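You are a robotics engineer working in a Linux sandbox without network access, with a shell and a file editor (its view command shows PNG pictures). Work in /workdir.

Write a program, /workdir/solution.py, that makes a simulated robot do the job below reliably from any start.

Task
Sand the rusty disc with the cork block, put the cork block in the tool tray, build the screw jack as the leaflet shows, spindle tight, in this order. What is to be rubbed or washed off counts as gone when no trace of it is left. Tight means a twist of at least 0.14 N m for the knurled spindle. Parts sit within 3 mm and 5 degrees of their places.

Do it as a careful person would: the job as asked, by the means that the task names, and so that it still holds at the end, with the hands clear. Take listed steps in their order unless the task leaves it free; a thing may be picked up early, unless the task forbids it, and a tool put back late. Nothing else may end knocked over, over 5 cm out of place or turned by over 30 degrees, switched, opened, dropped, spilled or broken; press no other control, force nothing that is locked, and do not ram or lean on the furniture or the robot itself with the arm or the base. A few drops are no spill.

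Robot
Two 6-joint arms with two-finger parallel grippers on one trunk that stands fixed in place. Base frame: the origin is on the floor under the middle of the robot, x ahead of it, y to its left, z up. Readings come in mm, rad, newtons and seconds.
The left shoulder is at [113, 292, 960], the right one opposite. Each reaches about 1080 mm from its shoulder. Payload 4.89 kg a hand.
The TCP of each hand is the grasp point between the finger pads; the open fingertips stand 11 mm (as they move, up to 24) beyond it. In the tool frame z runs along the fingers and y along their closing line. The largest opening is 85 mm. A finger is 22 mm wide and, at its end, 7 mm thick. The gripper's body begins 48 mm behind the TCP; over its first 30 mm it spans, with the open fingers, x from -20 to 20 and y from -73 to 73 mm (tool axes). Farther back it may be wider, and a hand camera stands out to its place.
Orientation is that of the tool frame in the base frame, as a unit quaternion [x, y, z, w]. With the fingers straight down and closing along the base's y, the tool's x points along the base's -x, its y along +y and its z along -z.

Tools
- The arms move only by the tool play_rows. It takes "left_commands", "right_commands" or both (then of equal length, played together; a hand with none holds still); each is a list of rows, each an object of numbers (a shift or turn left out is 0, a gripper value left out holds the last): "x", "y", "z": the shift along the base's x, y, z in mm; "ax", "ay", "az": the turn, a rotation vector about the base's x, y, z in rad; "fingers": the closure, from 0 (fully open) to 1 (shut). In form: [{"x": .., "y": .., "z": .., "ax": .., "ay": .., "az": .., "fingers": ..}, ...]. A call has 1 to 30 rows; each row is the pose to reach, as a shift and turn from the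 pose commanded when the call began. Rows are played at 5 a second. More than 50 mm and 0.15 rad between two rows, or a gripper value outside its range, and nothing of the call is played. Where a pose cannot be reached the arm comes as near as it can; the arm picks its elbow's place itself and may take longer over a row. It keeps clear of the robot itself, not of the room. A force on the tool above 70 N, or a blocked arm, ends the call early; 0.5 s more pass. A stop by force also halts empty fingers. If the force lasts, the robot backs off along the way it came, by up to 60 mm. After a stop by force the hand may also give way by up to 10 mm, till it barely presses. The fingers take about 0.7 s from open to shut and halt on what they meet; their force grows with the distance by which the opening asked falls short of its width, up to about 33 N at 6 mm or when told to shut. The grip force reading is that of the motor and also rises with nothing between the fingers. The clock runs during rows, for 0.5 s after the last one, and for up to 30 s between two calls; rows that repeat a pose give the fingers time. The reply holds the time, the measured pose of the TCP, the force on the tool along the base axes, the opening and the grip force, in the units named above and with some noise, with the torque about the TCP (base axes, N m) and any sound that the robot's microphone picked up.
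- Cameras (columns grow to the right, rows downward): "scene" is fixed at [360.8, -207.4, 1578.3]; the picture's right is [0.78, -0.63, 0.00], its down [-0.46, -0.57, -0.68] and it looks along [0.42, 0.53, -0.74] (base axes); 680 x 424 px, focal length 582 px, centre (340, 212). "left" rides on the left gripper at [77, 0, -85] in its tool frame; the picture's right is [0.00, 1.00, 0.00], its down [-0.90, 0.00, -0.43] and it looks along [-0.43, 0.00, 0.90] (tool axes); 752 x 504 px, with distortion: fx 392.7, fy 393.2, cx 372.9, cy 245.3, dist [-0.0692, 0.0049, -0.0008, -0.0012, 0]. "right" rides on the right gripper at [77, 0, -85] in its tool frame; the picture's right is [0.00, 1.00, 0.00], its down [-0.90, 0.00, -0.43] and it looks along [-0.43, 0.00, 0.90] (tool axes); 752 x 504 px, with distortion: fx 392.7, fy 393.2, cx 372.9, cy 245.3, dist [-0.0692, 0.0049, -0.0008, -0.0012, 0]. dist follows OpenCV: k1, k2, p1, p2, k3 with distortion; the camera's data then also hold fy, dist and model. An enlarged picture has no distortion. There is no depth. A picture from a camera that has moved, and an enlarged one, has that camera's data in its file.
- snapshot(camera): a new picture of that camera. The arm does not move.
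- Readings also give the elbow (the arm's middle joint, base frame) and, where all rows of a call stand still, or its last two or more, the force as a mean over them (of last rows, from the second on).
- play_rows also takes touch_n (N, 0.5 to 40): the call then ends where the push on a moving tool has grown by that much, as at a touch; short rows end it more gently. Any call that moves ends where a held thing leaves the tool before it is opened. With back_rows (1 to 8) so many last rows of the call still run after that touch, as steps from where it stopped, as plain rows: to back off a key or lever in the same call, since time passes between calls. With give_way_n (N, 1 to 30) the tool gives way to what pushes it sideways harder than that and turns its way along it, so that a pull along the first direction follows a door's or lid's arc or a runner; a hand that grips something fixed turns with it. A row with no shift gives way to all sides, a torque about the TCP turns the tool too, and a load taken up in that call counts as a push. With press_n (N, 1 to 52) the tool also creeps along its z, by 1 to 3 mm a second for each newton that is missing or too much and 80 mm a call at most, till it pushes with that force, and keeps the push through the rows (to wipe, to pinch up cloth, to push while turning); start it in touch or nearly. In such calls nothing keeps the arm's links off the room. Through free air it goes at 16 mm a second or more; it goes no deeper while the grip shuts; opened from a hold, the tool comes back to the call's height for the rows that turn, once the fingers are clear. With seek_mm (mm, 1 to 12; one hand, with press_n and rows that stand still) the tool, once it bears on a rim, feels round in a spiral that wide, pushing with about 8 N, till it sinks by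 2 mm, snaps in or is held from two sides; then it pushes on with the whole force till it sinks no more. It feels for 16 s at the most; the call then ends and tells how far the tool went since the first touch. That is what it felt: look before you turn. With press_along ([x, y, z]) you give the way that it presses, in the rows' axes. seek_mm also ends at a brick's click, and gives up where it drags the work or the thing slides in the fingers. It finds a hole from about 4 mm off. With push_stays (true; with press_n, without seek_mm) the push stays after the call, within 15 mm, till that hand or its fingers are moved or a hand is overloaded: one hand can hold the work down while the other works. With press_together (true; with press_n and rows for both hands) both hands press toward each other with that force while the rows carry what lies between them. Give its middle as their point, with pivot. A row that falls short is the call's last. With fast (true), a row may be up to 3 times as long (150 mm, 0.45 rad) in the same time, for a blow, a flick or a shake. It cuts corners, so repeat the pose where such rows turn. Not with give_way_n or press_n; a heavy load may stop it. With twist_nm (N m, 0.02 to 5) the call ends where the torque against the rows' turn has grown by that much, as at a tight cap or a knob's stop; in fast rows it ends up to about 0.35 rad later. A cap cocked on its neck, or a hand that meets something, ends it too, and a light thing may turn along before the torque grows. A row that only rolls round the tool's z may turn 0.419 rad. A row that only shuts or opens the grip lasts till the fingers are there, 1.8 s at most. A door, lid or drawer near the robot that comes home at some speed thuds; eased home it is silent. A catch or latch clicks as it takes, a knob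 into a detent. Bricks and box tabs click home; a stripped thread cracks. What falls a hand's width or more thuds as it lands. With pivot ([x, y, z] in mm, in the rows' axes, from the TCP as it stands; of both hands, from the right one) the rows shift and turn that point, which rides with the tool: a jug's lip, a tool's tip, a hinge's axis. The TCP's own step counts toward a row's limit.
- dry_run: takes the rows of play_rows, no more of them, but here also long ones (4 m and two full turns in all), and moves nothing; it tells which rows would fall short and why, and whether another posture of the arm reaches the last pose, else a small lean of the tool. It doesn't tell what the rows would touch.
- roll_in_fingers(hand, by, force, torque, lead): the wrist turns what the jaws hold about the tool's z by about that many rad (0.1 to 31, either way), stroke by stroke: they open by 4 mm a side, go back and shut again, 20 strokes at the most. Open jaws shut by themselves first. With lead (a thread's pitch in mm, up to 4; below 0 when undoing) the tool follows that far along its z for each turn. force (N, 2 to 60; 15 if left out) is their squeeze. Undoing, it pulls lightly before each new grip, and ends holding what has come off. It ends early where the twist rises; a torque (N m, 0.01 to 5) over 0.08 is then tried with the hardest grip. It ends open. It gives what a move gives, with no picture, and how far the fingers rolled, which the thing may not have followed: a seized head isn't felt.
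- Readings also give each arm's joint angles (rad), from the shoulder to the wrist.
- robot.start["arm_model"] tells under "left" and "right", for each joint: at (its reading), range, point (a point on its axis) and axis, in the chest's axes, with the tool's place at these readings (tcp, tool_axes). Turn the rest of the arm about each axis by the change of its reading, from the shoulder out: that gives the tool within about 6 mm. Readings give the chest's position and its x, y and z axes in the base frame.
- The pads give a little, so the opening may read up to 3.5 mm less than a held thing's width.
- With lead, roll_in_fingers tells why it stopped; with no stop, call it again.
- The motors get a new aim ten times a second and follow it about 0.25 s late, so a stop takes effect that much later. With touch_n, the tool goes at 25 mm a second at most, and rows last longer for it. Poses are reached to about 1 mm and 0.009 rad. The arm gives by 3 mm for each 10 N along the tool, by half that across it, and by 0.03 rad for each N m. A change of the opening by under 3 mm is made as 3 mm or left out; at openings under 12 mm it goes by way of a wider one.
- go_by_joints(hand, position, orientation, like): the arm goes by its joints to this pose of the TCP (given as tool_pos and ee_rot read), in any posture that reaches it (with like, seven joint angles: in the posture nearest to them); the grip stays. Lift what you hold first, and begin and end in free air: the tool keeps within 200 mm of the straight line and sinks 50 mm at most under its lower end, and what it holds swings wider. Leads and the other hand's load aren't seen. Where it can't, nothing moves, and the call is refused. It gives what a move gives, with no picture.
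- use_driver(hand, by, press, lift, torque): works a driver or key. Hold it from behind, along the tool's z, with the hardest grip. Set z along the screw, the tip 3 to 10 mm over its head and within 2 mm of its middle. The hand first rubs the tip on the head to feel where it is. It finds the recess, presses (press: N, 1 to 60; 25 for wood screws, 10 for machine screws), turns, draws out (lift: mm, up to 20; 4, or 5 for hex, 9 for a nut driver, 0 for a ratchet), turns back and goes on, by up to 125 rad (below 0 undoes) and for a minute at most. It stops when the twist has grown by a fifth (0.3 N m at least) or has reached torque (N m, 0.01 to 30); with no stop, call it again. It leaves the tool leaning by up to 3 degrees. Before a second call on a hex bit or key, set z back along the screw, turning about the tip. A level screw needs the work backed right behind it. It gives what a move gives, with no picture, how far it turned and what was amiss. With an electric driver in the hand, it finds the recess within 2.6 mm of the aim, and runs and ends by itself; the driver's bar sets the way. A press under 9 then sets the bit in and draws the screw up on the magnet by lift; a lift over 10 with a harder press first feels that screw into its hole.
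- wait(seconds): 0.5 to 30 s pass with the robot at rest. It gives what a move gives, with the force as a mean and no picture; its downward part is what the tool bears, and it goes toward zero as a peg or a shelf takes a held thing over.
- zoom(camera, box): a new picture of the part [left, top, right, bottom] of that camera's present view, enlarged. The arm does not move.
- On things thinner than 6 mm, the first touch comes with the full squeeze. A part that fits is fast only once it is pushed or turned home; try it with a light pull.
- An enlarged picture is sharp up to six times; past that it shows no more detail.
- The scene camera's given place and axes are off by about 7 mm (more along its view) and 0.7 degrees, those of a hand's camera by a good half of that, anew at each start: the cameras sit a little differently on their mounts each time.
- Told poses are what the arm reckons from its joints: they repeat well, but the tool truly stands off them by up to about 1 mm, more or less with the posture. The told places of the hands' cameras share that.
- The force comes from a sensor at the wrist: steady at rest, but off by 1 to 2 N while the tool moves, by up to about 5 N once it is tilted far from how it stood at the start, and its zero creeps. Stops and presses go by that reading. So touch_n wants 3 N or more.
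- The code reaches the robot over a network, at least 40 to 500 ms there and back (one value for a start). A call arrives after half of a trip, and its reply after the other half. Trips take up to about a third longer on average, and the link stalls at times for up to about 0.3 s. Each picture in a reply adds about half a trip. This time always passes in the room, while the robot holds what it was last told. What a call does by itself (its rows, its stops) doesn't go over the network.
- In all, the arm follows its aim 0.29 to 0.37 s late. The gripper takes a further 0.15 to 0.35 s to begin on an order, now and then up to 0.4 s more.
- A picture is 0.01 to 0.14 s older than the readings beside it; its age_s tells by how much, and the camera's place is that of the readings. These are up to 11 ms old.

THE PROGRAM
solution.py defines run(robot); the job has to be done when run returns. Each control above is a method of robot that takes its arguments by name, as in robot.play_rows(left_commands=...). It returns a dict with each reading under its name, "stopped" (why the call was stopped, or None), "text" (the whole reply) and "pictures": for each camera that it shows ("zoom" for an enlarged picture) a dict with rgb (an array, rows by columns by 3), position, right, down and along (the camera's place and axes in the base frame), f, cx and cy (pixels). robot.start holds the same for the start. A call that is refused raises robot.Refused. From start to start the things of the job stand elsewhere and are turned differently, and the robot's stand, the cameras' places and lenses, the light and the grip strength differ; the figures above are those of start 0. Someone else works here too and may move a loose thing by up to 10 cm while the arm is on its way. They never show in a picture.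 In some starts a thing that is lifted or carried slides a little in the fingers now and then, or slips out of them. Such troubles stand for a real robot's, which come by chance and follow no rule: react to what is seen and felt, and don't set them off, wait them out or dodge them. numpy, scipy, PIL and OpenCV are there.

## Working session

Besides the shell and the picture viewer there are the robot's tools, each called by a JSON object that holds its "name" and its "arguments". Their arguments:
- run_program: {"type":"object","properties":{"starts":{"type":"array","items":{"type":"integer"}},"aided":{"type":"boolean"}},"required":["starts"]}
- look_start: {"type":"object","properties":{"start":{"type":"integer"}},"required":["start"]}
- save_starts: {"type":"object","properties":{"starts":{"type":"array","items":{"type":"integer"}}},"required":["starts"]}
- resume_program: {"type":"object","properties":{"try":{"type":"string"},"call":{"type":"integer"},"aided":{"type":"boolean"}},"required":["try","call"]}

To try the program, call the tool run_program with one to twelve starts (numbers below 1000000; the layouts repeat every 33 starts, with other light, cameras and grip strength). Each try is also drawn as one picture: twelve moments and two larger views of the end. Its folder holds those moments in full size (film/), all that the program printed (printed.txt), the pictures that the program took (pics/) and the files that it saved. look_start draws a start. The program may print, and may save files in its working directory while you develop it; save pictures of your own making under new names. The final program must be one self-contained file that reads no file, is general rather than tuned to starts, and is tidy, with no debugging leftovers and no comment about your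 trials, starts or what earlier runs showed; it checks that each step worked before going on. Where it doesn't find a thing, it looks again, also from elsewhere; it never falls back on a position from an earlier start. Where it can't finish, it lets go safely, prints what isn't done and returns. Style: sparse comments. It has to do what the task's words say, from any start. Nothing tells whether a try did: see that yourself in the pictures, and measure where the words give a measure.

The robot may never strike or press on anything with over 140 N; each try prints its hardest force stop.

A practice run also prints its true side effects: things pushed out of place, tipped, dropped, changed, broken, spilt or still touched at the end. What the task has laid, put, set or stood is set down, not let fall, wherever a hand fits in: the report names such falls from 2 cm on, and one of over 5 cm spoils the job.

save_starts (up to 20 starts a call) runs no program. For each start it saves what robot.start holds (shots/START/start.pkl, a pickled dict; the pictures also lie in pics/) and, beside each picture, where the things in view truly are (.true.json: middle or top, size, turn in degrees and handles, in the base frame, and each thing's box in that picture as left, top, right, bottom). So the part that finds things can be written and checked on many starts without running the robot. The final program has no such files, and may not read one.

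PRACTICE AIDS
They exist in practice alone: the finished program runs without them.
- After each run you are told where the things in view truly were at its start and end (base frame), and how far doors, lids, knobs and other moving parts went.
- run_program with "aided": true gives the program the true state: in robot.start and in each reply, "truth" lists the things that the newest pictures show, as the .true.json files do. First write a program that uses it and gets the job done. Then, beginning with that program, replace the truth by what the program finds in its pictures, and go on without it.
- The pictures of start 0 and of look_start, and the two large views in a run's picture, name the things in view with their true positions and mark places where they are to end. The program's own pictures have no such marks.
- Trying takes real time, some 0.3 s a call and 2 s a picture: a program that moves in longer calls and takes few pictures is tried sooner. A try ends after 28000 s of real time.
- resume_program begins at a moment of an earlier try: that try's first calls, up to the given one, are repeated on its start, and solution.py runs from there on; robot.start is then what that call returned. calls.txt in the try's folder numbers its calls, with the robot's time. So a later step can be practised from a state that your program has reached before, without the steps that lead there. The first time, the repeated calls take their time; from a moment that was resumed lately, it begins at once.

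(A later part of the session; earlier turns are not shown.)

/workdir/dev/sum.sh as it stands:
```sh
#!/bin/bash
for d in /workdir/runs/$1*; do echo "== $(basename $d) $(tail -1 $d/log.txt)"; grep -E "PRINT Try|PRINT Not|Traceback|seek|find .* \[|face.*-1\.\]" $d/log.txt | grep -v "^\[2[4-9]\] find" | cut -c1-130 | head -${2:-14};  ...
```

{"name": "run_program", "arguments": {"starts": [20,131,100,101,102,107,112,115,120,125]}}

```text
start 20: the program ran to its end; ended at 542 s after 213 calls; force stops 0; side effects: none; picture: runs/023_start20/film.png
truly, at the start (base frame, mm): cork block middle [779.0, 256.0, 756.0], turned -170.0 degrees; rusty disc middle [905.0, 225.0, 763.0], turned 0.0 degrees; tool tray top [852.0, 113.0, 744.0], turned -85.0 degrees; thrust ring middle [872.0, 523.0, 773.0], turned -77.0 degrees; jack saddle middle [722.0, 360.0, 754.0], turned -8.0 degrees; knurled spindle middle [930.0, 478.0, 762.0], turned 171.0 degrees; vice screw bar middle [530.0, 635.0, 846.0], turned to 0.0 degrees (shut 0.0, open 200.0); vice jaw middle [530.0, 710.0, 870.0], slid to 0.0 (shut 0.0, open 80.0); tool tray middle [852.0, 113.0, 747.0], turned -85.0 degrees
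truly, at the end (base frame, mm): cork block middle [851.0, 110.0, 760.0], turned -174.0 degrees; rusty disc middle [921.0, 360.0, 871.0], turned 15.0 degrees; tool tray top [852.0, 113.0, 744.0], turned -85.0 degrees; thrust ring middle [920.0, 360.0, 838.0], turned -91.0 degrees; jack saddle middle [920.0, 360.0, 857.0], turned 37.0 degrees; knurled spindle middle [920.0, 360.0, 826.0], turned 54.0 degrees; jack leaflet middle [1088.0, 384.0, 873.0], turned -93.0 degrees; tool tray middle [852.0, 113.0, 747.0], turned -85.0 degrees
truly, parts that move: vice screw bar turns from 0 (shut) to 200 (open) degrees: 0 at the start, 0 to 0 on the way, 0 at the end; vice jaw slides from 0 (shut) to 80 (open) mm: 0 at the start, 0 to 0 on the way, 0 at the end
Trying again: the spindle slipped out of the fingers
The job is done.

start 131: the program ran to its end; ended at 551 s after 198 calls; force stops 0; side effects: none; picture: runs/023_start131/film.png
truly, at the start (base frame, mm): cork block middle [729.0, 164.0, 756.0], turned -90.0 degrees; rusty disc middle [855.0, 125.0, 763.0], turned 0.0 degrees; tool tray top [833.0, 30.0, 744.0], turned -96.0 degrees; thrust ring middle [805.0, 420.0, 773.0], turned -84.0 degrees; jack saddle middle [724.0, 311.0, 754.0], turned 81.0 degrees; knurled spindle middle [884.0, 331.0, 760.0], turned 85.0 degrees; vice screw bar middle [480.0, 535.0, 846.0], turned to 0.0 degrees (shut 0.0, open 200.0); vice jaw middle [480.0, 610.0, 870.0], slid to 0.0 (shut 0.0, open 80.0); top tool cabinet drawer middle [819.0, -450.0, 872.0], slid to 0.0 (shut 0.0, open 375.0); tool tray middle [833.0, 30.0, 747.0], turned -96.0 degrees
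truly, at the end (base frame, mm): cork block middle [835.0, 27.0, 760.0], turned 174.0 degrees; rusty disc middle [870.0, 260.0, 871.0], turned 14.0 degrees; tool tray top [833.0, 30.0, 744.0], turned -96.0 degrees; thrust ring middle [870.0, 260.0, 838.0], turned -84.0 degrees; jack saddle middle [870.0, 260.0, 857.0], turned 110.0 degrees; knurled spindle middle [870.0, 260.0, 826.0], turned -149.0 degrees; jack leaflet middle [1039.0, 260.0, 873.0], turned -90.0 degrees; tool tray middle [833.0, 30.0, 747.0], turned -96.0 degrees; vice screw bar middle [480.0, 535.0, 846.0], turned to 0.0 degrees (shut 0.0, open 200.0)
truly, parts that move: vice screw bar turns from 0 (shut) to 200 (open) degrees: 0 at the start, 0 to 0 on the way, 0 at the end; vice jaw slides from 0 (shut) to 80 (open) mm: 0 at the start, 0 to 0 on the way, 0 at the end; top tool cabinet drawer slides from 0 (shut) to 375 (open) mm: 0 at the start, 0 to 0 on the way, 0 at the end
Trying again: there is no free way for the arm
The job is done.

start 100: the program ran to its end; ended at 661 s after 271 calls; force stops 0; side effects: none; picture: runs/023_start100/film.png
truly, at the start (base frame, mm): cork block middle [658.0, 195.0, 756.0], turned -76.0 degrees; rusty disc middle [805.0, 175.0, 763.0], turned 0.0 degrees; tool tray top [750.0, 70.0, 744.0], turned -96.0 degrees; thrust ring middle [772.0, 480.0, 773.0], turned -99.0 degrees; jack saddle middle [743.0, 280.0, 754.0], turned 108.0 degrees; knurled spindle middle [847.0, 585.0, 760.0], turned -43.0 degrees; vice screw bar middle [430.0, 585.0, 846.0], turned to 0.0 degrees (shut 0.0, open 200.0); vice jaw middle [430.0, 660.0, 870.0], slid to 0.0 (shut 0.0, open 80.0); tool tray middle [750.0, 70.0, 747.0], turned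 -96.0 degrees; top tool cabinet drawer middle [769.0, -400.0, 872.0], slid to 0.0 (shut 0.0, open 375.0)
truly, at the end (base frame, mm): 
truly, parts that move: vice screw bar turns from 0 (shut) to 200 (open) degrees: 0 at the start, 0 to 0 on the way, 0 at the end; vice jaw slides from 0 (shut) to 80 (open) mm: 0 at the start, 0 to 0 on the way, 0 at the end; top tool cabinet drawer slides from 0 (shut) to 375 (open) mm: 0 at the start, 0 to 0 on the way, 0 at the end
Trying again: the saddle slipped out of the fingers
Trying again: the fingers do not get around the saddle
Trying again: the fingers do not get around the saddle
Trying again: the fingers do not get around the saddle
Trying again: the fingers do not get around the saddle
Trying again: the fingers do not get around the saddle
Trying again: the fingers do not get around the saddle
Trying again: the fingers do not get around the saddle
Not done: put the saddle on the spindle; lay the disc in the saddle; check the result

start 101: the program ran to its end; ended at 499 s after 193 calls; force stops 0; side effects: none; picture: runs/023_start101/film.png
truly, at the start (base frame, mm): cork block middle [720.0, 290.0, 756.0], turned -175.0 degrees; rusty disc middle [805.0, 175.0, 763.0], turned 0.0 degrees; tool tray top [687.0, 154.0, 744.0], turned 4.0 degrees; thrust ring middle [754.0, 485.0, 773.0], turned -97.0 degrees; jack saddle middle [800.0, 393.0, 754.0], turned -83.0 degrees; knurled spindle middle [672.0, 375.0, 760.0], turned 35.0 degrees; vice screw bar middle [430.0, 585.0, 846.0], turned to 0.0 degrees (shut 0.0, open 200.0); vice jaw middle [430.0, 660.0, 870.0], slid to 0.0 (shut 0.0, open 80.0); tool tray middle [687.0, 154.0, 747.0], turned 4.0 degrees
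truly, at the end (base frame, mm): cork block middle [687.0, 152.0, 760.0], turned -86.0 degrees; rusty disc middle [820.0, 310.0, 871.0], turned 15.0 degrees; tool tray top [687.0, 154.0, 744.0], turned 4.0 degrees; thrust ring middle [820.0, 310.0, 838.0], turned -98.0 degrees; jack saddle middle [820.0, 310.0, 857.0], turned -97.0 degrees; knurled spindle middle [820.0, 310.0, 826.0], turned 79.0 degrees; jack leaflet middle [999.0, 348.0, 873.0], turned -90.0 degrees; tool tray middle [687.0, 154.0, 747.0], turned 4.0 degrees; top tool cabinet drawer middle [769.0, -400.0, 872.0], slid to 0.0 (shut 0.0, open 375.0)
truly, parts that move: vice screw bar turns from 0 (shut) to 200 (open) degrees: 0 at the start, 0 to 0 on the way, 0 at the end; vice jaw slides from 0 (shut) to 80 (open) mm: 0 at the start, 0 to 0 on the way, 0 at the end; top tool cabinet drawer slides from 0 (shut) to 375 (open) mm: 0 at the start, 0 to 0 on the way, 0 at the end; middle left small parts cabinet drawer slides from 0 (shut) to 125 (open) mm: 0 at the start, 0 to 0 on the way, 0 at the end; bottom left small parts cabinet drawer slides from 0 (shut) to 125 (open) mm: 0 at the start, 0 to 0 on the way, 0 at the end
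The job is done.

start 102: the program ran to its end; ended at 580 s after 223 calls; force stops 0; side effects: none; picture: runs/023_start102/film.png
truly, at the start (base frame, mm): cork block middle [685.0, 198.0, 756.0], turned -133.0 degrees; rusty disc middle [805.0, 175.0, 763.0], turned 0.0 degrees; tool tray top [763.0, 75.0, 744.0], turned -93.0 degrees; thrust ring middle [746.0, 469.0, 773.0], turned -93.0 degrees; jack saddle middle [715.0, 360.0, 754.0], turned -25.0 degrees; knurled spindle middle [685.0, 540.0, 760.0], turned -24.0 degrees; vice screw bar middle [430.0, 585.0, 846.0], turned to 0.0 degrees (shut 0.0, open 200.0); vice jaw middle [430.0, 660.0, 870.0], slid to 0.0 (shut 0.0, open 80.0); tool tray middle [763.0, 75.0, 747.0], turned -93.0 degrees; top tool cabinet drawer middle [769.0, -400.0, 872.0], slid to 0.0 (shut 0.0, open 375.0)
truly, at the end (base frame, mm): cork block middle [762.0, 74.0, 760.0], turned 178.0 degrees; rusty disc middle [820.0, 310.0, 871.0], turned 15.0 degrees; tool tray top [763.0, 75.0, 744.0], turned -93.0 degrees; thrust ring middle [820.0, 310.0, 838.0], turned -93.0 degrees; jack saddle middle [820.0, 310.0, 857.0], turned -55.0 degrees; knurled spindle middle [820.0, 310.0, 826.0], turned 171.0 degrees; jack leaflet middle [978.0, 305.0, 873.0], turned -85.0 degrees; tool tray middle [763.0, 75.0, 747.0], turned -93.0 degrees; top tool cabinet drawer middle [769.0, -400.0, 872.0], slid to 0.0 (shut 0.0, open 375.0); vice screw bar middle [430.0, 585.0, 846.0], turned to 0.0 degrees (shut 0.0, open 200.0)
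truly, parts that move: vice screw bar turns from 0 (shut) to 200 (open) degrees: 0 at the start, 0 to 0 on the way, 0 at the end; vice jaw slides from 0 (shut) to 80 (open) mm: 0 at the start, 0 to 0 on the way, 0 at the end; top tool cabinet drawer slides from 0 (shut) to 375 (open) mm: 0 at the start, 0 to 0 on the way, 0 at the end; bottom left small parts cabinet drawer slides from 0 (shut) to 125 (open) mm: 0 at the start, 0 to 0 on the way, 0 at the end
The job is done.

start 107: the program ran to its end; ended at 228 s after 99 calls; force stops 0; side effects: none; picture: runs/023_start107/film.png
truly, at the start (base frame, mm): cork block middle [729.0, -242.0, 756.0], turned -171.0 degrees; rusty disc middle [764.0, -374.0, 763.0], turned -45.0 degrees; tool tray top [612.0, -367.0, 744.0], turned -129.0 degrees; thrust ring middle [923.0, -102.0, 773.0], turned -135.0 degrees; jack saddle middle [992.0, -39.0, 754.0], turned -62.0 degrees; knurled spindle middle [957.0, -213.0, 760.0], turned 113.0 degrees; middle left small parts cabinet drawer middle [576.0, -817.0, 1105.0], slid to 0.0 (shut 0.0, open 125.0); bottom left small parts cabinet drawer middle [576.0, -817.0, 1008.0], slid to 0.0 (shut 0.0, open 125.0); top left small parts cabinet drawer middle [576.0, -817.0, 1202.0], slid to 0.0 (shut 0.0, open 125.0); top tool cabinet drawer middle [332.0, -756.0, 872.0], slid to 0.0 (shut 0.0, open 375.0); tool tray middle [612.0, -367.0, 747.0], turned -129.0 degrees; middle middle small parts cabinet drawer middle [485.0, -908.0, 1105.0], slid to 0.0 (shut 0.0, open 125.0); bottom middle small parts cabinet drawer middle [485.0, -908.0, 1008.0], slid to 0.0 (shut 0.0, open 125.0); second tool cabinet drawer middle [332.0, -756.0, 779.0], slid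 to 0.0 (shut 0.0, open 375.0); top middle small parts cabinet drawer middle [485.0, -908.0, 1202.0], slid to 0.0 (shut 0.0, open 125.0)
truly, at the end (base frame, mm): cork block middle [817.0, -144.0, 763.0], turned -120.0 degrees; rusty disc middle [808.0, -159.0, 743.0], turned 33.0 degrees; tool tray top [612.0, -367.0, 744.0], turned -129.0 degrees; thrust ring middle [923.0, -102.0, 773.0], turned -135.0 degrees; jack saddle middle [992.0, -39.0, 754.0], turned -62.0 degrees; knurled spindle middle [957.0, -213.0, 760.0], turned 113.0 degrees; jack leaflet middle [1009.0, -395.0, 873.0], turned -137.0 degrees; tool tray middle [612.0, -367.0, 747.0], turned -129.0 degrees; vice screw bar middle [788.0, 181.0, 846.0], turned to 0.0 degrees (shut 0.0, open 200.0)
truly, parts that move: middle left small parts cabinet drawer slides from 0 (shut) to 125 (open) mm: 0 at the start, 0 to 0 on the way, 0 at the end; bottom left small parts cabinet drawer slides from 0 (shut) to 125 (open) mm: 0 at the start, 0 to 0 on the way, 0 at the end; top left small parts cabinet drawer slides from 0 (shut) to 125 (open) mm: 0 at the start, 0 to 0 on the way, 0 at the end; top tool cabinet drawer slides from 0 (shut) to 375 (open) mm: 0 at the start, 0 to 0 on the way, 0 at the end; middle middle small parts cabinet drawer slides from 0 (shut) to 125 (open) mm: 0 at the start, 0 to 0 on the way, 0 at the end; bottom middle small parts cabinet drawer slides from 0 (shut) to 125 (open) mm: 0 at the start, 0 to 0 on the way, 0 at the end; second tool cabinet drawer slides from 0 (shut) to 375 (open) mm: 0 at the start, 0 to 0 on the way, 0 at the end; top middle small parts cabinet drawer slides from 0 (shut) to 125 (open) mm: 0 at the start, 0 to 0 on the way, 0 at the end
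Trying again: the disc has left its holder
Trying again: there is no way to take the disc
Trying again: there is no way to take the disc
Trying again: there is no way to take the disc
Trying again: there is no way to take the disc
Trying again: there is no way to take the disc
Trying again: there is no way to take the disc
Trying again: there is no way to take the disc
Not done: sand the disc; put the block in the tray; screw the spindle in tight; put the ring on the spindle; put the saddle on the spindle; lay the disc in the saddle; check the result

start 112: the program ran to its end; ended at 541 s after 223 calls; force stops 0; side effects: none; picture: runs/023_start112/film.png
truly, at the start (base frame, mm): cork block middle [754.0, 228.0, 756.0], turned 104.0 degrees; rusty disc middle [854.0, 124.0, 764.0], turned 0.0 degrees; tool tray top [949.0, 6.0, 744.0], turned -92.0 degrees; thrust ring middle [794.0, 421.0, 773.0], turned -95.0 degrees; jack saddle middle [866.0, 594.0, 754.0], turned 6.0 degrees; knurled spindle middle [726.0, 340.0, 760.0], turned -42.0 degrees; vice screw bar middle [480.0, 535.0, 846.0], turned to 0.0 degrees (shut 0.0, open 200.0); vice jaw middle [480.0, 610.0, 870.0], slid to 0.0 (shut 0.0, open 80.0); top tool cabinet drawer middle [819.0, -450.0, 872.0], slid to 0.0 (shut 0.0, open 375.0)
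truly, at the end (base frame, mm): cork block middle [944.0, 7.0, 760.0], turned -3.0 degrees; rusty disc middle [870.0, 260.0, 871.0], turned 15.0 degrees; tool tray top [949.0, 6.0, 744.0], turned -92.0 degrees; thrust ring middle [870.0, 260.0, 838.0], turned -122.0 degrees; jack saddle middle [870.0, 260.0, 857.0], turned -39.0 degrees; knurled spindle middle [870.0, 260.0, 826.0], turned 121.0 degrees; jack leaflet middle [1022.0, 314.0, 873.0], turned -87.0 degrees; vice screw bar middle [480.0, 535.0, 846.0], turned to 0.0 degrees (shut 0.0, open 200.0); tool tray middle [949.0, 6.0, 747.0], turned -92.0 degrees
truly, parts that move: vice screw bar turns from 0 (shut) to 200 (open) degrees: 0 at the start, 0 to 0 on the way, 0 at the end; vice jaw slides from 0 (shut) to 80 (open) mm: 0 at the start, 0 to 0 on the way, 0 at the end; top tool cabinet drawer slides from 0 (shut) to 375 (open) mm: 0 at the start, 0 to 0 on the way, 0 at the end; bottom left small parts cabinet drawer slides from 0 (shut) to 125 (open) mm: 0 at the start, 0 to 0 on the way, 0 at the end
The job is done.

start 115: the program ran to its end; ended at 501 s after 190 calls; force stops 0; side effects: none; picture: runs/023_start115/film.png
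truly, at the start (base frame, mm): cork block middle [681.0, 217.0, 756.0], turned -16.0 degrees; rusty disc middle [805.0, 175.0, 763.0], turned 0.0 degrees; tool tray top [677.0, 95.0, 744.0], turned 179.0 degrees; thrust ring middle [747.0, 479.0, 773.0], turned -90.0 degrees; jack saddle middle [694.0, 339.0, 754.0], turned -92.0 degrees; knurled spindle middle [643.0, 473.0, 760.0], turned 41.0 degrees; vice screw bar middle [430.0, 585.0, 846.0], turned to 0.0 degrees (shut 0.0, open 200.0); vice jaw middle [430.0, 660.0, 870.0], slid to 0.0 (shut 0.0, open 80.0); tool tray middle [677.0, 95.0, 747.0], turned 179.0 degrees
truly, at the end (base frame, mm): cork block middle [677.0, 93.0, 760.0], turned -91.0 degrees; rusty disc middle [820.0, 310.0, 871.0], turned 3.0 degrees; tool tray top [677.0, 95.0, 744.0], turned 179.0 degrees; thrust ring middle [820.0, 310.0, 838.0], turned -121.0 degrees; jack saddle middle [820.0, 310.0, 857.0], turned -122.0 degrees; knurled spindle middle [820.0, 310.0, 826.0], turned 79.0 degrees; jack leaflet middle [970.0, 229.0, 873.0], turned -95.0 degrees; tool tray middle [677.0, 95.0, 747.0], turned 179.0 degrees; top tool cabinet drawer middle [769.0, -400.0, 872.0], slid to 0.0 (shut 0.0, open 375.0); vice screw bar middle [430.0, 585.0, 846.0], turned to 0.0 degrees (shut 0.0, open 200.0)
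truly, parts that move: vice screw bar turns from 0 (shut) to 200 (open) degrees: 0 at the start, 0 to 0 on the way, 0 at the end; vice jaw slides from 0 (shut) to 80 (open) mm: 0 at the start, 0 to 0 on the way, 0 at the end; top tool cabinet drawer slides from 0 (shut) to 375 (open) mm: 0 at the start, 0 to 0 on the way, 0 at the end; middle left small parts cabinet drawer slides from 0 (shut) to 125 (open) mm: 0 at the start, 0 to 0 on the way, 0 at the end; bottom left small parts cabinet drawer slides from 0 (shut) to 125 (open) mm: 0 at the start, 0 to 0 on the way, 0 at the end
Trying again: there is no free way for the arm
The job is done.

start 120: the program ran to its end; ended at 599 s after 246 calls; force stops 0; side effects: none; picture: runs/023_start120/film.png
truly, at the start (base frame, mm): cork block middle [768.0, 143.0, 756.0], turned 64.0 degrees; rusty disc middle [855.0, 125.0, 763.0], turned 0.0 degrees; tool tray top [775.0, 18.0, 744.0], turned -83.0 degrees; thrust ring middle [825.0, 417.0, 773.0], turned -88.0 degrees; jack saddle middle [752.0, 318.0, 754.0], turned -36.0 degrees; knurled spindle middle [814.0, 514.0, 760.0], turned -10.0 degrees; vice screw bar middle [480.0, 535.0, 846.0], turned to 0.0 degrees (shut 0.0, open 200.0); vice jaw middle [480.0, 610.0, 870.0], slid to 0.0 (shut 0.0, open 80.0)
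truly, at the end (base frame, mm): cork block middle [778.0, 19.0, 760.0], turned 7.0 degrees; rusty disc middle [871.0, 260.0, 871.0], turned 18.0 degrees; tool tray top [775.0, 18.0, 744.0], turned -83.0 degrees; thrust ring middle [870.0, 260.0, 838.0], turned -87.0 degrees; jack saddle middle [870.0, 260.0, 857.0], turned -66.0 degrees; knurled spindle middle [870.0, 260.0, 826.0], turned -127.0 degrees; jack leaflet middle [1030.0, 229.0, 873.0], turned -87.0 degrees; tool tray middle [775.0, 18.0, 747.0], turned -83.0 degrees; vice screw bar middle [480.0, 535.0, 846.0], turned to 0.0 degrees (shut 0.0, open 200.0)
truly, parts that move: vice screw bar turns from 0 (shut) to 200 (open) degrees: 0 at the start, 0 to 0 on the way, 0 at the end; vice jaw slides from 0 (shut) to 80 (open) mm: 0 at the start, 0 to 0 on the way, 0 at the end
Trying again: the disc's holder is not to be seen
Trying again: the disc slipped out of the fingers
The job is done.

start 125: the program ran to its end; ended at 579 s after 214 calls; force stops 0; side effects: none; picture: runs/023_start125/film.png
truly, at the start (base frame, mm): cork block middle [683.0, 236.0, 756.0], turned 95.0 degrees; rusty disc middle [805.0, 125.0, 763.0], turned 0.0 degrees; tool tray top [727.0, 24.0, 744.0], turned -99.0 degrees; thrust ring middle [751.0, 428.0, 773.0], turned -87.0 degrees; jack saddle middle [698.0, 339.0, 754.0], turned -4.0 degrees; knurled spindle middle [734.0, 494.0, 760.0], turned 39.0 degrees; vice screw bar middle [430.0, 535.0, 846.0], turned to 0.0 degrees (shut 0.0, open 200.0); vice jaw middle [430.0, 610.0, 870.0], slid to 0.0 (shut 0.0, open 80.0); tool tray middle [727.0, 24.0, 747.0], turned -99.0 degrees; top tool cabinet drawer middle [769.0, -450.0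, 872.0], slid to 0.0 (shut 0.0, open 375.0)
truly, at the end (base frame, mm): cork block middle [727.0, 24.0, 760.0], turned -9.0 degrees; rusty disc middle [820.0, 260.0, 871.0], turned 15.0 degrees; tool tray top [727.0, 24.0, 744.0], turned -99.0 degrees; thrust ring middle [820.0, 260.0, 838.0], turned -117.0 degrees; jack saddle middle [820.0, 260.0, 857.0], turned 77.0 degrees; knurled spindle middle [820.0, 260.0, 826.0], turned -164.0 degrees; jack leaflet middle [984.0, 287.0, 873.0], turned -93.0 degrees; tool tray middle [727.0, 24.0, 747.0], turned -99.0 degrees; top tool cabinet drawer middle [769.0, -450.0, 872.0], slid to 0.0 (shut 0.0, open 375.0)
truly, parts that move: vice screw bar turns from 0 (shut) to 200 (open) degrees: 0 at the start, 0 to 0 on the way, 0 at the end; vice jaw slides from 0 (shut) to 80 (open) mm: 0 at the start, 0 to 0 on the way, 0 at the end; top tool cabinet drawer slides from 0 (shut) to 375 (open) mm: 0 at the start, 0 to 0 on the way, 0 at the end
Trying again: the saddle slipped out of the fingers
The job is done.
```

```bash
cd /workdir && dev/sum.sh 023 8; echo; sed -n '11,60p' runs/023_start107/log.txt | cut -c1-170; grep -E "^\[(4[0-9]|5[0-9]|6[0-9])\] play" runs/023_start107/trace.txt | cut -c1-260
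```

```text
== 023_start100 [271] cpu 76.20
[171] PRINT Trying again: the saddle slipped out of the fingers
[173] find saddle 0.94 [720.97 358.52 753.42] [ 0.02  0.   -1.  ]
[185] PRINT Trying again: the fingers do not get around the saddle
[187] find saddle 0.93 [719.85 359.04 754.6 ] [-0.02 -0.01 -1.  ]
[199] PRINT Trying again: the fingers do not get around the saddle
[201] find saddle 0.93 [719.81 358.67 754.28] [-0.02 -0.01 -1.  ]
[213] PRINT Trying again: the fingers do not get around the saddle
[215] find saddle 0.93 [720.07 359.03 754.46] [-0.03 -0.01 -1.  ]
block:0.00 spindle:0 spindle:0.04 ring:0.00 saddle:0.00 saddle:4.60 saddle:4.60 saddle:4.60 saddle:4.60 saddle:4.60 saddle:4.60 saddle:4.60 
== 023_start101 [193] cpu 47.40
block:0.00 spindle:0.04 ring:0.00 saddle:0.00 disc:0.00 
== 023_start102 [223] cpu 56.48
[121] seek [ 0.83  0.83 -0.47] [-2.8 -0.7  4.7]
block:0.00 spindle:0.50 spindle:0.04 ring:0.00 saddle:0.00 disc:0.00 
== 023_start107 [99] cpu 53.01
[31] find spindle 0.18 [ 794.14 -461.5   759.56] [-0.92 -0.    0.38]
[33] find spindle 0.26 [ 955.08 -205.61  759.5 ] [-0.91  0.    0.41]
[80] find disc 0.49 [ 966.96 -306.28  765.11] [-1.   -0.   -0.05]
[84] PRINT Trying again: the disc has left its holder
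[97] PRINT Trying again: there is no way to take the disc
[97] PRINT Trying again: there is no way to take the disc
[97] PRINT Trying again: there is no way to take the disc
[97] PRINT Trying again: there is no way to take the disc
block:1.52 
== 023_start112 [223] cpu 55.89
block:1.52 spindle:0 spindle:0.04 ring:0.00 saddle:0.00 disc:0.00 
== 023_start115 [190] cpu 48.28
[82] PRINT Trying again: there is no free way for the arm
[91] seek [-0.44 -0.58  0.27] [ 0.1  1.4 -0.3]
block:0.00 spindle:0.04 ring:0.00 saddle:0.00 disc:0.00 
== 023_start120 [246] cpu 64.25
[9] PRINT Trying again: the disc's holder is not to be seen
[36] find rack 0.71 [815.15 429.21 738.77] [-0. -0.  1.]
[36] find tray 0.97 [777.89  18.22 738.93] [ 0. -0.  1.]
[36] find block 0.97 [768.07 142.32 754.74] [-0. -0.  1.]
[36] find saddle 0.92 [752.55 317.09 753.15] [-0.02  0.04  1.  ]
[36] find ring 0.93 [825.27 416.11 771.7 ] [0.02 0.01 1.  ]
[36] find spindle 0.49 [816.56 512.94 758.16] [-1.    0.   -0.02]
[203] PRINT Trying again: the disc slipped out of the fingers
block:0.00 spindle:0 spindle:0.04 ring:0.00 saddle:0.00 disc:0.00 disc:0.00 
== 023_start125 [214] cpu 52.56
[145] PRINT Trying again: the saddle slipped out of the fingers
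[148] find saddle 0.39 [640.24 305.75 768.95] [-1.    0.    0.01]
[170] seek [-0.96 -0.52  0.02] [ 0.1 -0.6 -1.5]
block:0.00 spindle:0.66 ring:0.00 saddle:0.00 saddle:0.00 disc:0.00 
== 023_start131 [198] cpu 49.41
[87] PRINT Trying again: there is no free way for the arm
[96] seek [0.63 0.06 0.49] [-2.   2.  -1.2]
block:0.00 spindle:0.30 ring:0.00 saddle:0.00 disc:0.00 
== 023_start20 [213] cpu 52.98
[85] PRINT Trying again: the spindle slipped out of the fingers
[88] find spindle 0.64 [925.21 462.81 758.62] [-0.93 -0.01  0.37]
[146] seek [ 0.02 -0.06 -1.35] [1.6 0.1 0.8]
block:0.00 spindle:0.50 spindle:0.30 ring:0.00 saddle:0.00 disc:0.00 

[31] find spindle 0.18 [ 794.14 -461.5   759.56] [-0.92 -0.    0.38]
[33] find spindle 0.26 [ 955.08 -205.61  759.5 ] [-0.91  0.    0.41]
[37] examine spindle 0.64 [ 956.96 -211.13  758.32] [ 1.88 -5.52 -1.18] [-1.    0.    0.01]
[37] found body [ 869.6 -289.8  739.5] holder [ 763.5 -374.7  739. ] disc [ 763.4 -374.8  762.5] rack [ 950.9 -130.5  739.1] tray [ 611.7 -366.8  739.7] block [ 728.1 -24
[37] done find the things
[39] update tray 0.96 [ 0.1   0.21 -0.  ]
[39] update block 0.99 [ 0.44  0.19 -0.  ]
[39] update disc 0.87 [ 0.25  0.31 -0.  ]
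[39] pick block cost 1.52 gap 64 z [-0.37 -0.06 -0.93] at [ 728.54 -242.2   755.41] [ 0. -0.  1.]
[47] inhand block 0.96 [0.22 0.04 0.48] [ 0.59  0.05 -0.8 ] -2.21
[49] update disc 0.92 [-0.08 -0.01 -0.  ]
[51] inhand block 0.92 [0.33 0.03 0.43] [ 0.9  -0.07 -1.21] -1.98
[51] lower block shift [0. 0. 0.] z [-0.37  0.   -0.93]
[56] touch [0.31 0.61 0.46] [-0.4  0.3  0. ]
[62] update disc 0.90 [ 0.8   0.03 -0.  ]
[62] rust [0.08 0.1  0.13 0.14] [0.44 0.47 0.5  0.51]
[64] inhand block 0.83 [1.76 1.16 0.39] [ 3.33  0.18 -7.4 ] -1.76
[64] lower block shift [ 0.41 -0.18 -7.07] z [-0.37  0.   -0.93]
[69] touch [-0.2  -0.15  1.03] [-0.4 -0.3  0.3]
[74] update disc 0.28 [ 0.43 -0.22  0.  ]
[78] examine disc 0.48 [ 757.46 -378.26  765.62] [-6.94 -3.79  3.07] [-0.13  0.3   0.95]
[80] find disc 0.49 [ 966.96 -306.28  765.11] [-1.   -0.   -0.05]
[84] examine disc 0.62 [ 952.48 -319.46  766.02] [-14.48 -13.18   0.9 ] [-1.   -0.   -0.04]
[84] face [-0.68  0.73 -0.04]
[84] PRINT Trying again: the disc has left its holder
[86] inhand block 0.25 [1.23 4.69 0.4 ] [-9.31 -0.03 -0.27] -1.82
[86] lower block shift [0. 0. 0.] z [-0.2  -0.35 -0.92]
[91] touch [-0.15  0.33  1.7 ] [-0.1 -0.7  0.1]
[97] examine block 0.95 [ 816.74 -143.98  761.68] [11.11 18.31  4.49] [ 0.01 -0.    1.  ]
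[97] PRINT Trying again: there is no way to take the disc
[97] PRINT Trying again: there is no way to take the disc
[97] PRINT Trying again: there is no way to take the disc
[97] PRINT Trying again: there is no way to take the disc
[97] PRINT Trying again: there is no way to take the disc
[97] PRINT Trying again: there is no way to take the disc
[97] PRINT Trying again: there is no way to take the disc
[99] PRINT Not done: sand the disc; put the block in the tray; screw the spindle in tight; put the ring on the spindle; put the saddle on the spindle; lay the disc in the
[99] cpu 53.01
[40] play_rows {'right_commands': 13, 'touch_n': 6} cpu 33 98.0 [733.6, -242.0, 781.6] [-0.1, 0.1, 0.1] [-0.04, 0.0, 0.0] 64.0 
[41] play_rows {'right_commands': 4, 'touch_n': 6} cpu 33 99.5 [730.6, -241.6, 774.7] [-0.3, 0.0, -0.2] [-0.03, -0.02, 0.0] 64.3 
[42] play_rows {'right_commands': 2, 'touch_n': 20} cpu 33 100.7 [730.5, -241.6, 774.4] [-0.2, -0.1, -0.2] [0.0, -0.01, 0.0] 64.3 
[43] play_rows {'right_commands': 2, 'touch_n': 20} cpu 33 101.8 [730.4, -242.3, 774.2] [-0.2, -0.2, -0.3] [0.01, 0.01, -0.01] 64.3 
[44] play_rows {'right_commands': 2, 'touch_n': 20} cpu 33 102.9 [730.5, -241.3, 774.0] [-0.4, -0.1, -0.3] [-0.01, -0.03, 0.0] 64.3 
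[45] play_rows {'right_commands': 4} cpu 33 104.8 [730.7, -241.2, 774.1] [-0.4, -0.3, -0.1] [0.0, -0.04, -0.02] 48.0 
[46] play_rows {'right_commands': 6, 'touch_n': 20} cpu 33 107.5 [730.9, -242.4, 814.0] [-0.2, -0.2, -0.8] [-0.01, -0.01, -0.03] 48.0 
[48] play_rows {'right_commands': 7} cpu 33 110.3 [855.2, -383.6, 887.2] [-0.5, 0.1, -0.6] [-0.04, -0.05, 0.01] 48.0 
[50] play_rows {'right_commands': 4} cpu 33 112.2 [765.8, -374.6, 828.3] [-0.2, -0.1, -0.9] [0.0, 0.02, -0.01] 48.0 
[52] play_rows {'right_commands': 6, 'touch_n': 6} cpu 34 114.8 [766.5, -374.6, 806.2] [-0.4, -0.2, -0.3] [0.01, -0.04, -0.03] 48.0 
[53] play_rows {'right_commands': 2, 'touch_n': 20} cpu 34 115.9 [765.1, -373.8, 806.1] [-0.6, -0.4, -0.7] [0.03, -0.05, -0.04] 48.0 
[54] play_rows {'right_commands': 2, 'touch_n': 20} cpu 34 117.1 [766.5, -374.8, 804.9] [-0.6, 0.0, -0.5] [-0.01, -0.08, 0.0] 48.0 
[55] play_rows {'right_commands': 2, 'touch_n': 20} cpu 34 118.2 [765.6, -375.0, 806.0] [-0.3, 0.2, -0.6] [-0.04, -0.03, 0.01] 48.0 
[56] play_rows {'right_commands': 9, 'touch_n': 5} cpu 34 120.2 [766.2, -373.9, 801.2] [-0.4, 0.3, 0.0] [-0.05, 0.01, -0.01] 48.0 ["stopped in row 7 (right hand): the force on the tool changed by as much as was asked; the commanded pose now lies on the row's l
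[57] play_rows {'right_commands': 30, 'press_n': 12, 'press_along': [0, 0, -1]} cpu 34 126.9 [764.6, -375.5, 798.3] [-7.4, -1.9, 16.5] [0.02, 0.07, -0.01] 48.0 
[58] play_rows {'right_commands': 30, 'press_n': 12, 'press_along': [0, 0, -1]} cpu 34 133.6 [766.4, -374.6, 796.3] [-7.4, -1.1, 16.4] [-0.01, 0.1, -0.03] 48.0 
[59] play_rows {'right_commands': 30, 'press_n': 12, 'press_along': [0, 0, -1]} cpu 34 140.4 [765.5, -374.2, 794.1] [-7.5, -1.8, 16.1] [0.01, 0.08, 0.02] 48.0 
[60] play_rows {'right_commands': 5, 'touch_n': 20} cpu 34 142.8 [766.8, -374.4, 829.1] [-0.3, 0.0, -1.1] [-0.02, 0.0, -0.03] 48.0 
[61] play_rows {'right_commands': 4} cpu 34 144.3 [855.2, -383.0, 887.6] [-0.8, -0.4, -0.4] [0.03, -0.1, -0.02] 48.0 
[63] play_rows {'right_commands': 4} cpu 34 146.1 [766.7, -374.8, 828.6] [-0.4, -0.3, -0.9] [0.02, -0.01, -0.04] 48.0 
[65] play_rows {'right_commands': 7, 'touch_n': 6} cpu 35 149.0 [767.2, -375.0, 798.4] [-0.5, -0.1, -0.6] [-0.02, -0.03, 0.01] 48.0 
[66] play_rows {'right_commands': 2, 'touch_n': 20} cpu 35 150.1 [767.0, -374.0, 798.4] [-0.2, -0.1, -0.4] [-0.03, -0.01, 0.0] 48.0 
[67] play_rows {'right_commands': 2, 'touch_n': 20} cpu 35 151.2 [767.2, -374.8, 799.6] [-0.6, -0.1, -0.4] [-0.02, -0.06, 0.0] 48.0 
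[68] play_rows {'right_commands': 2, 'touch_n': 20} cpu 35 152.3 [767.2, -374.8, 798.3] [-0.8, -0.1, -0.4] [0.0, -0.09, -0.01] 48.0 
[69] play_rows {'right_commands': 9, 'touch_n': 5} cpu 35 154.2 [766.9, -374.8, 794.7] [-0.4, -0.3, 0.3] [0.02, -0.06, -0.03] 48.0 ["stopped in row 6 (right hand): the force on the tool changed by as much as was asked; the commanded pose now lies on the row's 
```

View /workdir/runs/023_start107/film.png

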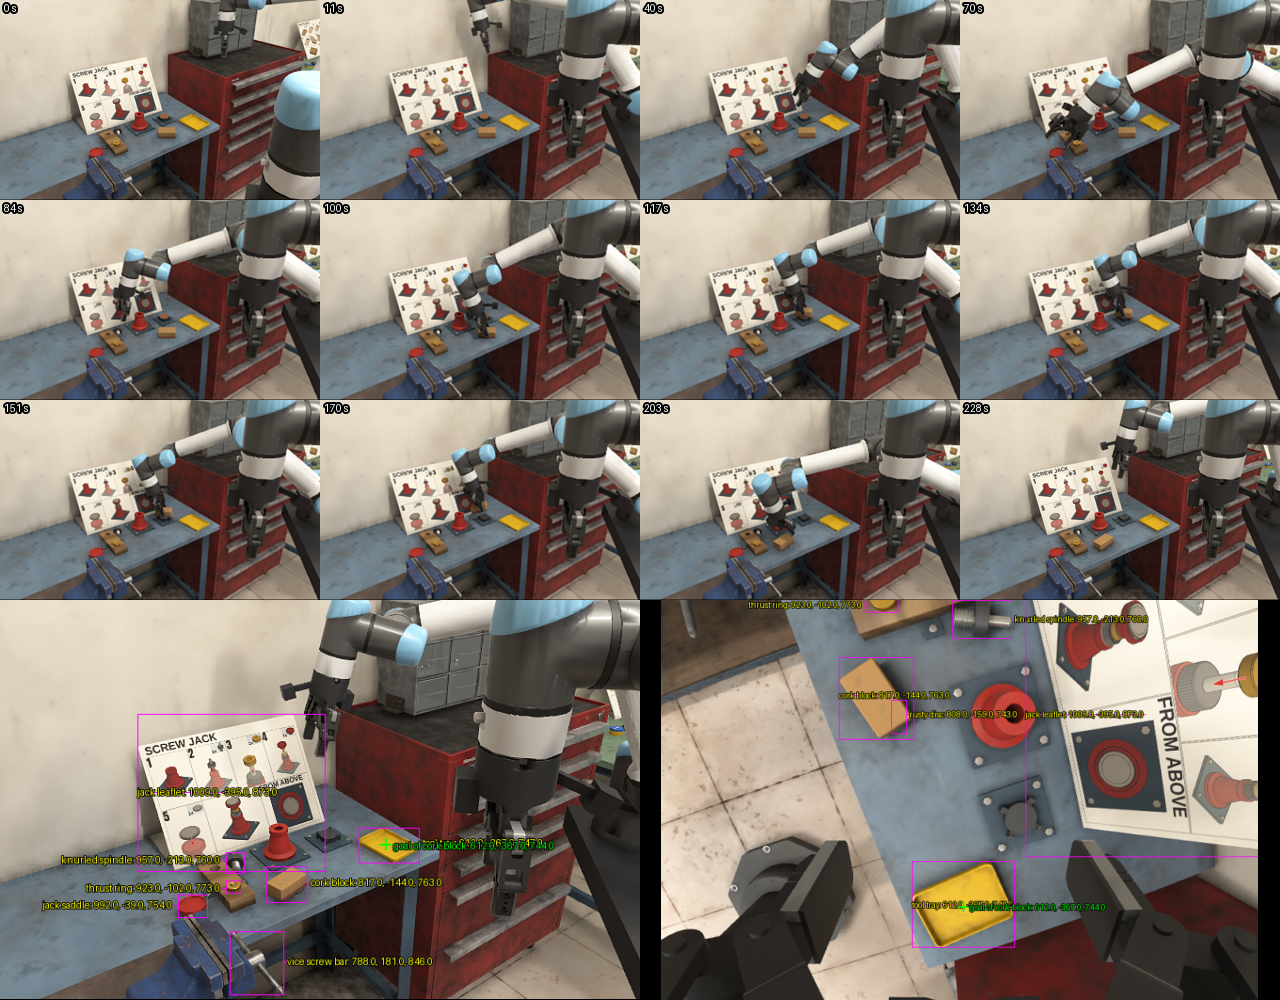

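```bash
cd /workdir && grep -E "^\[(7[0-3])\] play" runs/023_start107/trace.txt | cut -c1-200; echo; sed -n '/^\[171\]/,/^\[200\]/p' runs/023_start100/trace.txt | cut -c1-250; echo; grep -B6 -A4 "no free way" runs/023_start115/log.txt runs/023_start131/log.txt | cut -c1-190; head -3 runs/023_start120/log.txt; ls runs/023_start100/s | grep png | tr '\n' ' '
```

```text
[70] play_rows {'right_commands': 30, 'press_n': 12, 'press_along': [0, 0, -1]} cpu 35 160.9 [766.5, -374.8, 790.9] [-7.4, -1.5, 15.6] [-0.08, 0.11, -0.03] 48.0 
[71] play_rows {'right_commands': 30, 'press_n': 12, 'press_along': [0, 0, -1]} cpu 35 167.6 [763.7, -375.0, 788.8] [-17.4, -2.4, 16.5] [-0.07, 0.25, -0.06] 49.3 
[72] play_rows {'right_commands': 5, 'touch_n': 20} cpu 35 169.9 [770.9, -373.7, 823.7] [-0.5, -0.3, -2.2] [0.02, 0.0, -0.04] 49.3 
[73] play_rows {'right_commands': 4} cpu 35 171.5 [856.3, -383.6, 887.3] [-0.7, 0.1, -2.0] [-0.04, -0.06, 0.0] 49.3 

[171] play_rows {'left_commands': 5} cpu 48 474.3 [819.3, 309.5, 918.1] [0.6, 0.0, -0.3] [-0.03, 0.06, 0.0] 33.6 ['stopped in row 5 (left hand): the held thing left the tool; the commanded pose is now the measured one']
[171] PRINT Trying again: the saddle slipped out of the fingers
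[172] play_rows {'left_commands': 4} cpu 48 476.6 [846.3, 314.4, 981.2] [0.8, 0.5, 0.1] [-0.06, 0.09, 0.04] 85.2 
[173] snapshot {'camera': 'left'} cpu 48 
[173] find saddle 0.94 [720.97 358.52 753.42] [ 0.02  0.   -1.  ]
[174] play_rows {'left_commands': 6} cpu 49 479.9 [720.9, 359.4, 852.9] [1.1, 0.0, 0.1] [0.0, 0.14, 0.01] 85.2 
[175] snapshot {'camera': 'left'} cpu 49 
[176] play_rows {'left_commands': 15} cpu 49 483.9 [721.5, 357.9, 853.0] [0.3, 0.0, -0.4] [0.0, 0.04, 0.01] 85.2 
[177] snapshot {'camera': 'left'} cpu 49 
[177] examine saddle 0.89 [720.01 358.63 752.89] [-0.96  0.1  -0.52] [-0.03  0.01 -1.  ]
[178] play_rows {'left_commands': 13} cpu 52 490.2 [702.9, 341.0, 809.7] [1.4, 1.2, 1.6] [-0.28, 0.18, 0.15] 74.0 
[179] play_rows {'left_commands': 13} cpu 52 493.6 [700.8, 287.8, 788.5] [2.4, 2.6, 2.4] [-0.47, 0.26, 0.28] 74.0 
[180] snapshot {'camera': 'left'} cpu 52 
[180] update saddle 0.86 [-0.18 -0.05 -0.  ]
[180] pick saddle cost 4.60 gap 74 z [ 0.24  0.88 -0.41] at [719.93 358.62 753.27] [-0.  0. -1.]
[181] play_rows {'left_commands': 13, 'touch_n': 6} cpu 52 495.1 [701.5, 291.3, 786.4] [1.9, 2.1, 2.7] [-0.46, 0.23, 0.22] 74.0 
[182] play_rows {'left_commands': 23, 'touch_n': 6} cpu 52 496.2 [701.5, 291.3, 786.4] [2.3, 1.9, 2.4] [-0.42, 0.25, 0.26] 74.0 
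[183] play_rows {'left_commands': 8, 'touch_n': 20} cpu 52 497.2 [701.5, 291.3, 786.4] [2.3, 2.1, 2.5] [-0.44, 0.25, 0.27] 74.0 
[184] play_rows {'left_commands': 8, 'touch_n': 20} cpu 52 498.2 [701.5, 291.3, 786.4] [2.2, 1.9, 2.7] [-0.45, 0.26, 0.26] 74.0 
[185] play_rows {'left_commands': 8, 'touch_n': 20} cpu 52 499.2 [701.5, 291.3, 786.4] [2.2, 2.1, 2.6] [-0.45, 0.24, 0.25] 74.0 
[185] PRINT Trying again: the fingers do not get around the saddle
[186] play_rows {'left_commands': 17} cpu 52 503.6 [746.4, 365.1, 981.2] [0.7, -0.1, 0.9] [0.02, 0.03, 0.02] 85.2 
[187] snapshot {'camera': 'left'} cpu 52 
[187] find saddle 0.93 [719.85 359.04 754.6 ] [-0.02 -0.01 -1.  ]
[188] play_rows {'left_commands': 5} cpu 53 506.6 [719.6, 359.5, 854.4] [0.5, 0.0, 0.3] [0.0, 0.07, 0.03] 85.2 
[189] snapshot {'camera': 'left'} cpu 53 
[190] play_rows {'left_commands': 15} cpu 53 510.6 [721.0, 358.7, 854.4] [0.9, 0.0, 0.3] [-0.02, 0.12, 0.01] 85.2 
[191] snapshot {'camera': 'left'} cpu 53 
[191] examine saddle 0.88 [720.08 358.78 752.97] [ 0.23 -0.25 -1.63] [-0.03  0.01 -1.  ]
[192] play_rows {'left_commands': 13} cpu 56 516.8 [701.8, 342.0, 809.3] [0.9, 1.1, 1.6] [-0.26, 0.11, 0.12] 74.0 
[193] play_rows {'left_commands': 13} cpu 56 520.2 [701.3, 287.8, 788.0] [2.7, 2.6, 2.9] [-0.52, 0.29, 0.31] 74.0 
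[194] snapshot {'camera': 'left'} cpu 56 
[194] update saddle 0.87 [-0.38 -0.33 -0.  ]
[194] pick saddle cost 4.60 gap 74 z [ 0.23  0.88 -0.41] at [719.81 358.51 753.28] [ 0.  0. -1.]
[195] play_rows {'left_commands': 13, 'touch_n': 6} cpu 56 521.9 [703.4, 292.8, 785.2] [2.3, 2.2, 2.5] [-0.47, 0.26, 0.27] 74.0 
[196] play_rows {'left_commands': 23, 'touch_n': 6} cpu 56 523.1 [703.3, 292.8, 785.2] [2.8, 2.1, 2.7] [-0.46, 0.29, 0.33] 74.0 
[197] play_rows {'left_commands': 8, 'touch_n': 20} cpu 56 524.1 [703.3, 292.8, 785.2] [2.6, 2.2, 2.5] [-0.46, 0.27, 0.31] 74.0 
[198] play_rows {'left_commands': 8, 'touch_n': 20} cpu 56 525.1 [703.3, 292.8, 785.2] [2.7, 2.4, 2.6] [-0.48, 0.28, 0.31] 74.0 
[199] play_rows {'left_commands': 8, 'touch_n': 20} cpu 56 526.1 [703.3, 292.8, 785.2] [2.5, 2.2, 2.4] [-0.44, 0.26, 0.29] 74.0 
[199] PRINT Trying again: the fingers do not get around the saddle
[200] play_rows {'left_commands': 17} cpu 56 530.4 [746.2, 365.4, 981.7] [0.5, 0.1, 0.4] [0.0, 0.03, 0.01] 85.2 

runs/023_start115/log.txt-[72] done put the block in the tray
runs/023_start115/log.txt-[74] update saddle 0.90 [ 0.57 -0.7   0.  ]
runs/023_start115/log.txt-[74] update ring 0.81 [-0.11 -0.36 -0.  ]
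runs/023_start115/log.txt-[74] update spindle 0.70 [ 0.72 -0.98 -0.  ]
runs/023_start115/log.txt-[74] pick spindle cost 0.04 gap 56 z [ 0.54  0.46 -0.7 ] at [645.57 473.73 759.95] [-0.76 -0.65 -0.  ]
runs/023_start115/log.txt-[82] inhand spindle 0.73 [0.12 0.25 0.37] [ 0.52 -0.32 -0.28] 1.69
runs/023_start115/log.txt:[82] PRINT Trying again: there is no free way for the arm
runs/023_start115/log.txt-[85] inhand spindle 0.72 [0.02 0.09 0.41] [ 0.08  0.13 -0.03] 1.81
runs/023_start115/log.txt-[85] update body 0.86 [ 0.38  0.39 -0.01]
runs/023_start115/log.txt-[85] lower spindle shift [ 0.39  0.39 -0.01] z [-0.18 -0.68 -0.71]
runs/023_start115/log.txt-[90] touch [ 0.53 -0.24  5.21] [-0.5  1.1 -1.9]
--
runs/023_start131/log.txt-[76] done put the block in the tray
runs/023_start131/log.txt-[79] update saddle 0.91 [ 0.04 -0.36  0.  ]
runs/023_start131/log.txt-[79] update ring 0.95 [ 0.03 -0.51 -0.  ]
runs/023_start131/log.txt-[79] update spindle 0.64 [-0.27 -1.23  0.  ]
runs/023_start131/log.txt-[79] pick spindle cost 0.30 gap 56 z [-0.22 -0.59 -0.77] at [883.01 327.98 758.93] [ 0.35  0.94 -0.07]
runs/023_start131/log.txt-[87] inhand spindle 0.69 [0.49 0.3  0.15] [ 1.06 -0.17 -1.97] -0.46
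runs/023_start131/log.txt:[87] PRINT Trying again: there is no free way for the arm
runs/023_start131/log.txt-[90] inhand spindle 0.65 [0.35 0.44 0.13] [ 0.53  0.4  -1.57] -0.50
runs/023_start131/log.txt-[90] update body 0.80 [0.61 0.59 0.02]
runs/023_start131/log.txt-[90] lower spindle shift [0.6  0.57 0.02] z [ 0.7   0.41 -0.58]
runs/023_start131/log.txt-[95] touch [0.6  0.33 4.43] [-1.1  2.3 -4.4]
[9] PRINT Trying again: the disc's holder is not to be seen
[36] body 0.83 [870.04 259.28 738.95] [ 1.53 -1.64  1.41 -0.57  4.96 -3.73]
[36] holder 0.83 [855.24 124.23 738.73] [ 1.53 -1.64  1.41 -0.57  4.96 -3.73]
003.png 005.png 007.png 009.png 011.png 013.png 015.png 017.png 019.png 021.png 023.png 025.png 027.png 029.png 031.png 039.png 041.png 043.png 054.png 056.png 066.png 068.png 077.png 079.png 081.png 089.png 091.png 100.png 102.png 104.png 112.png 114.png 123.png 125.png 135.png 137.png 139.png 147.png 149.png 158.png 160.png 162.png 170.png 173.png 175.png 177.png 180.png 187.png 189.png 191.png 194.png 201.png 203.png 205.png 208.png 215.png 217.png 219.png 222.png 229.png 231.png 233.png 236.png 243.png 245.png 247.png 250.png 257.png 259.png 261.png 264.png 271.png 
```

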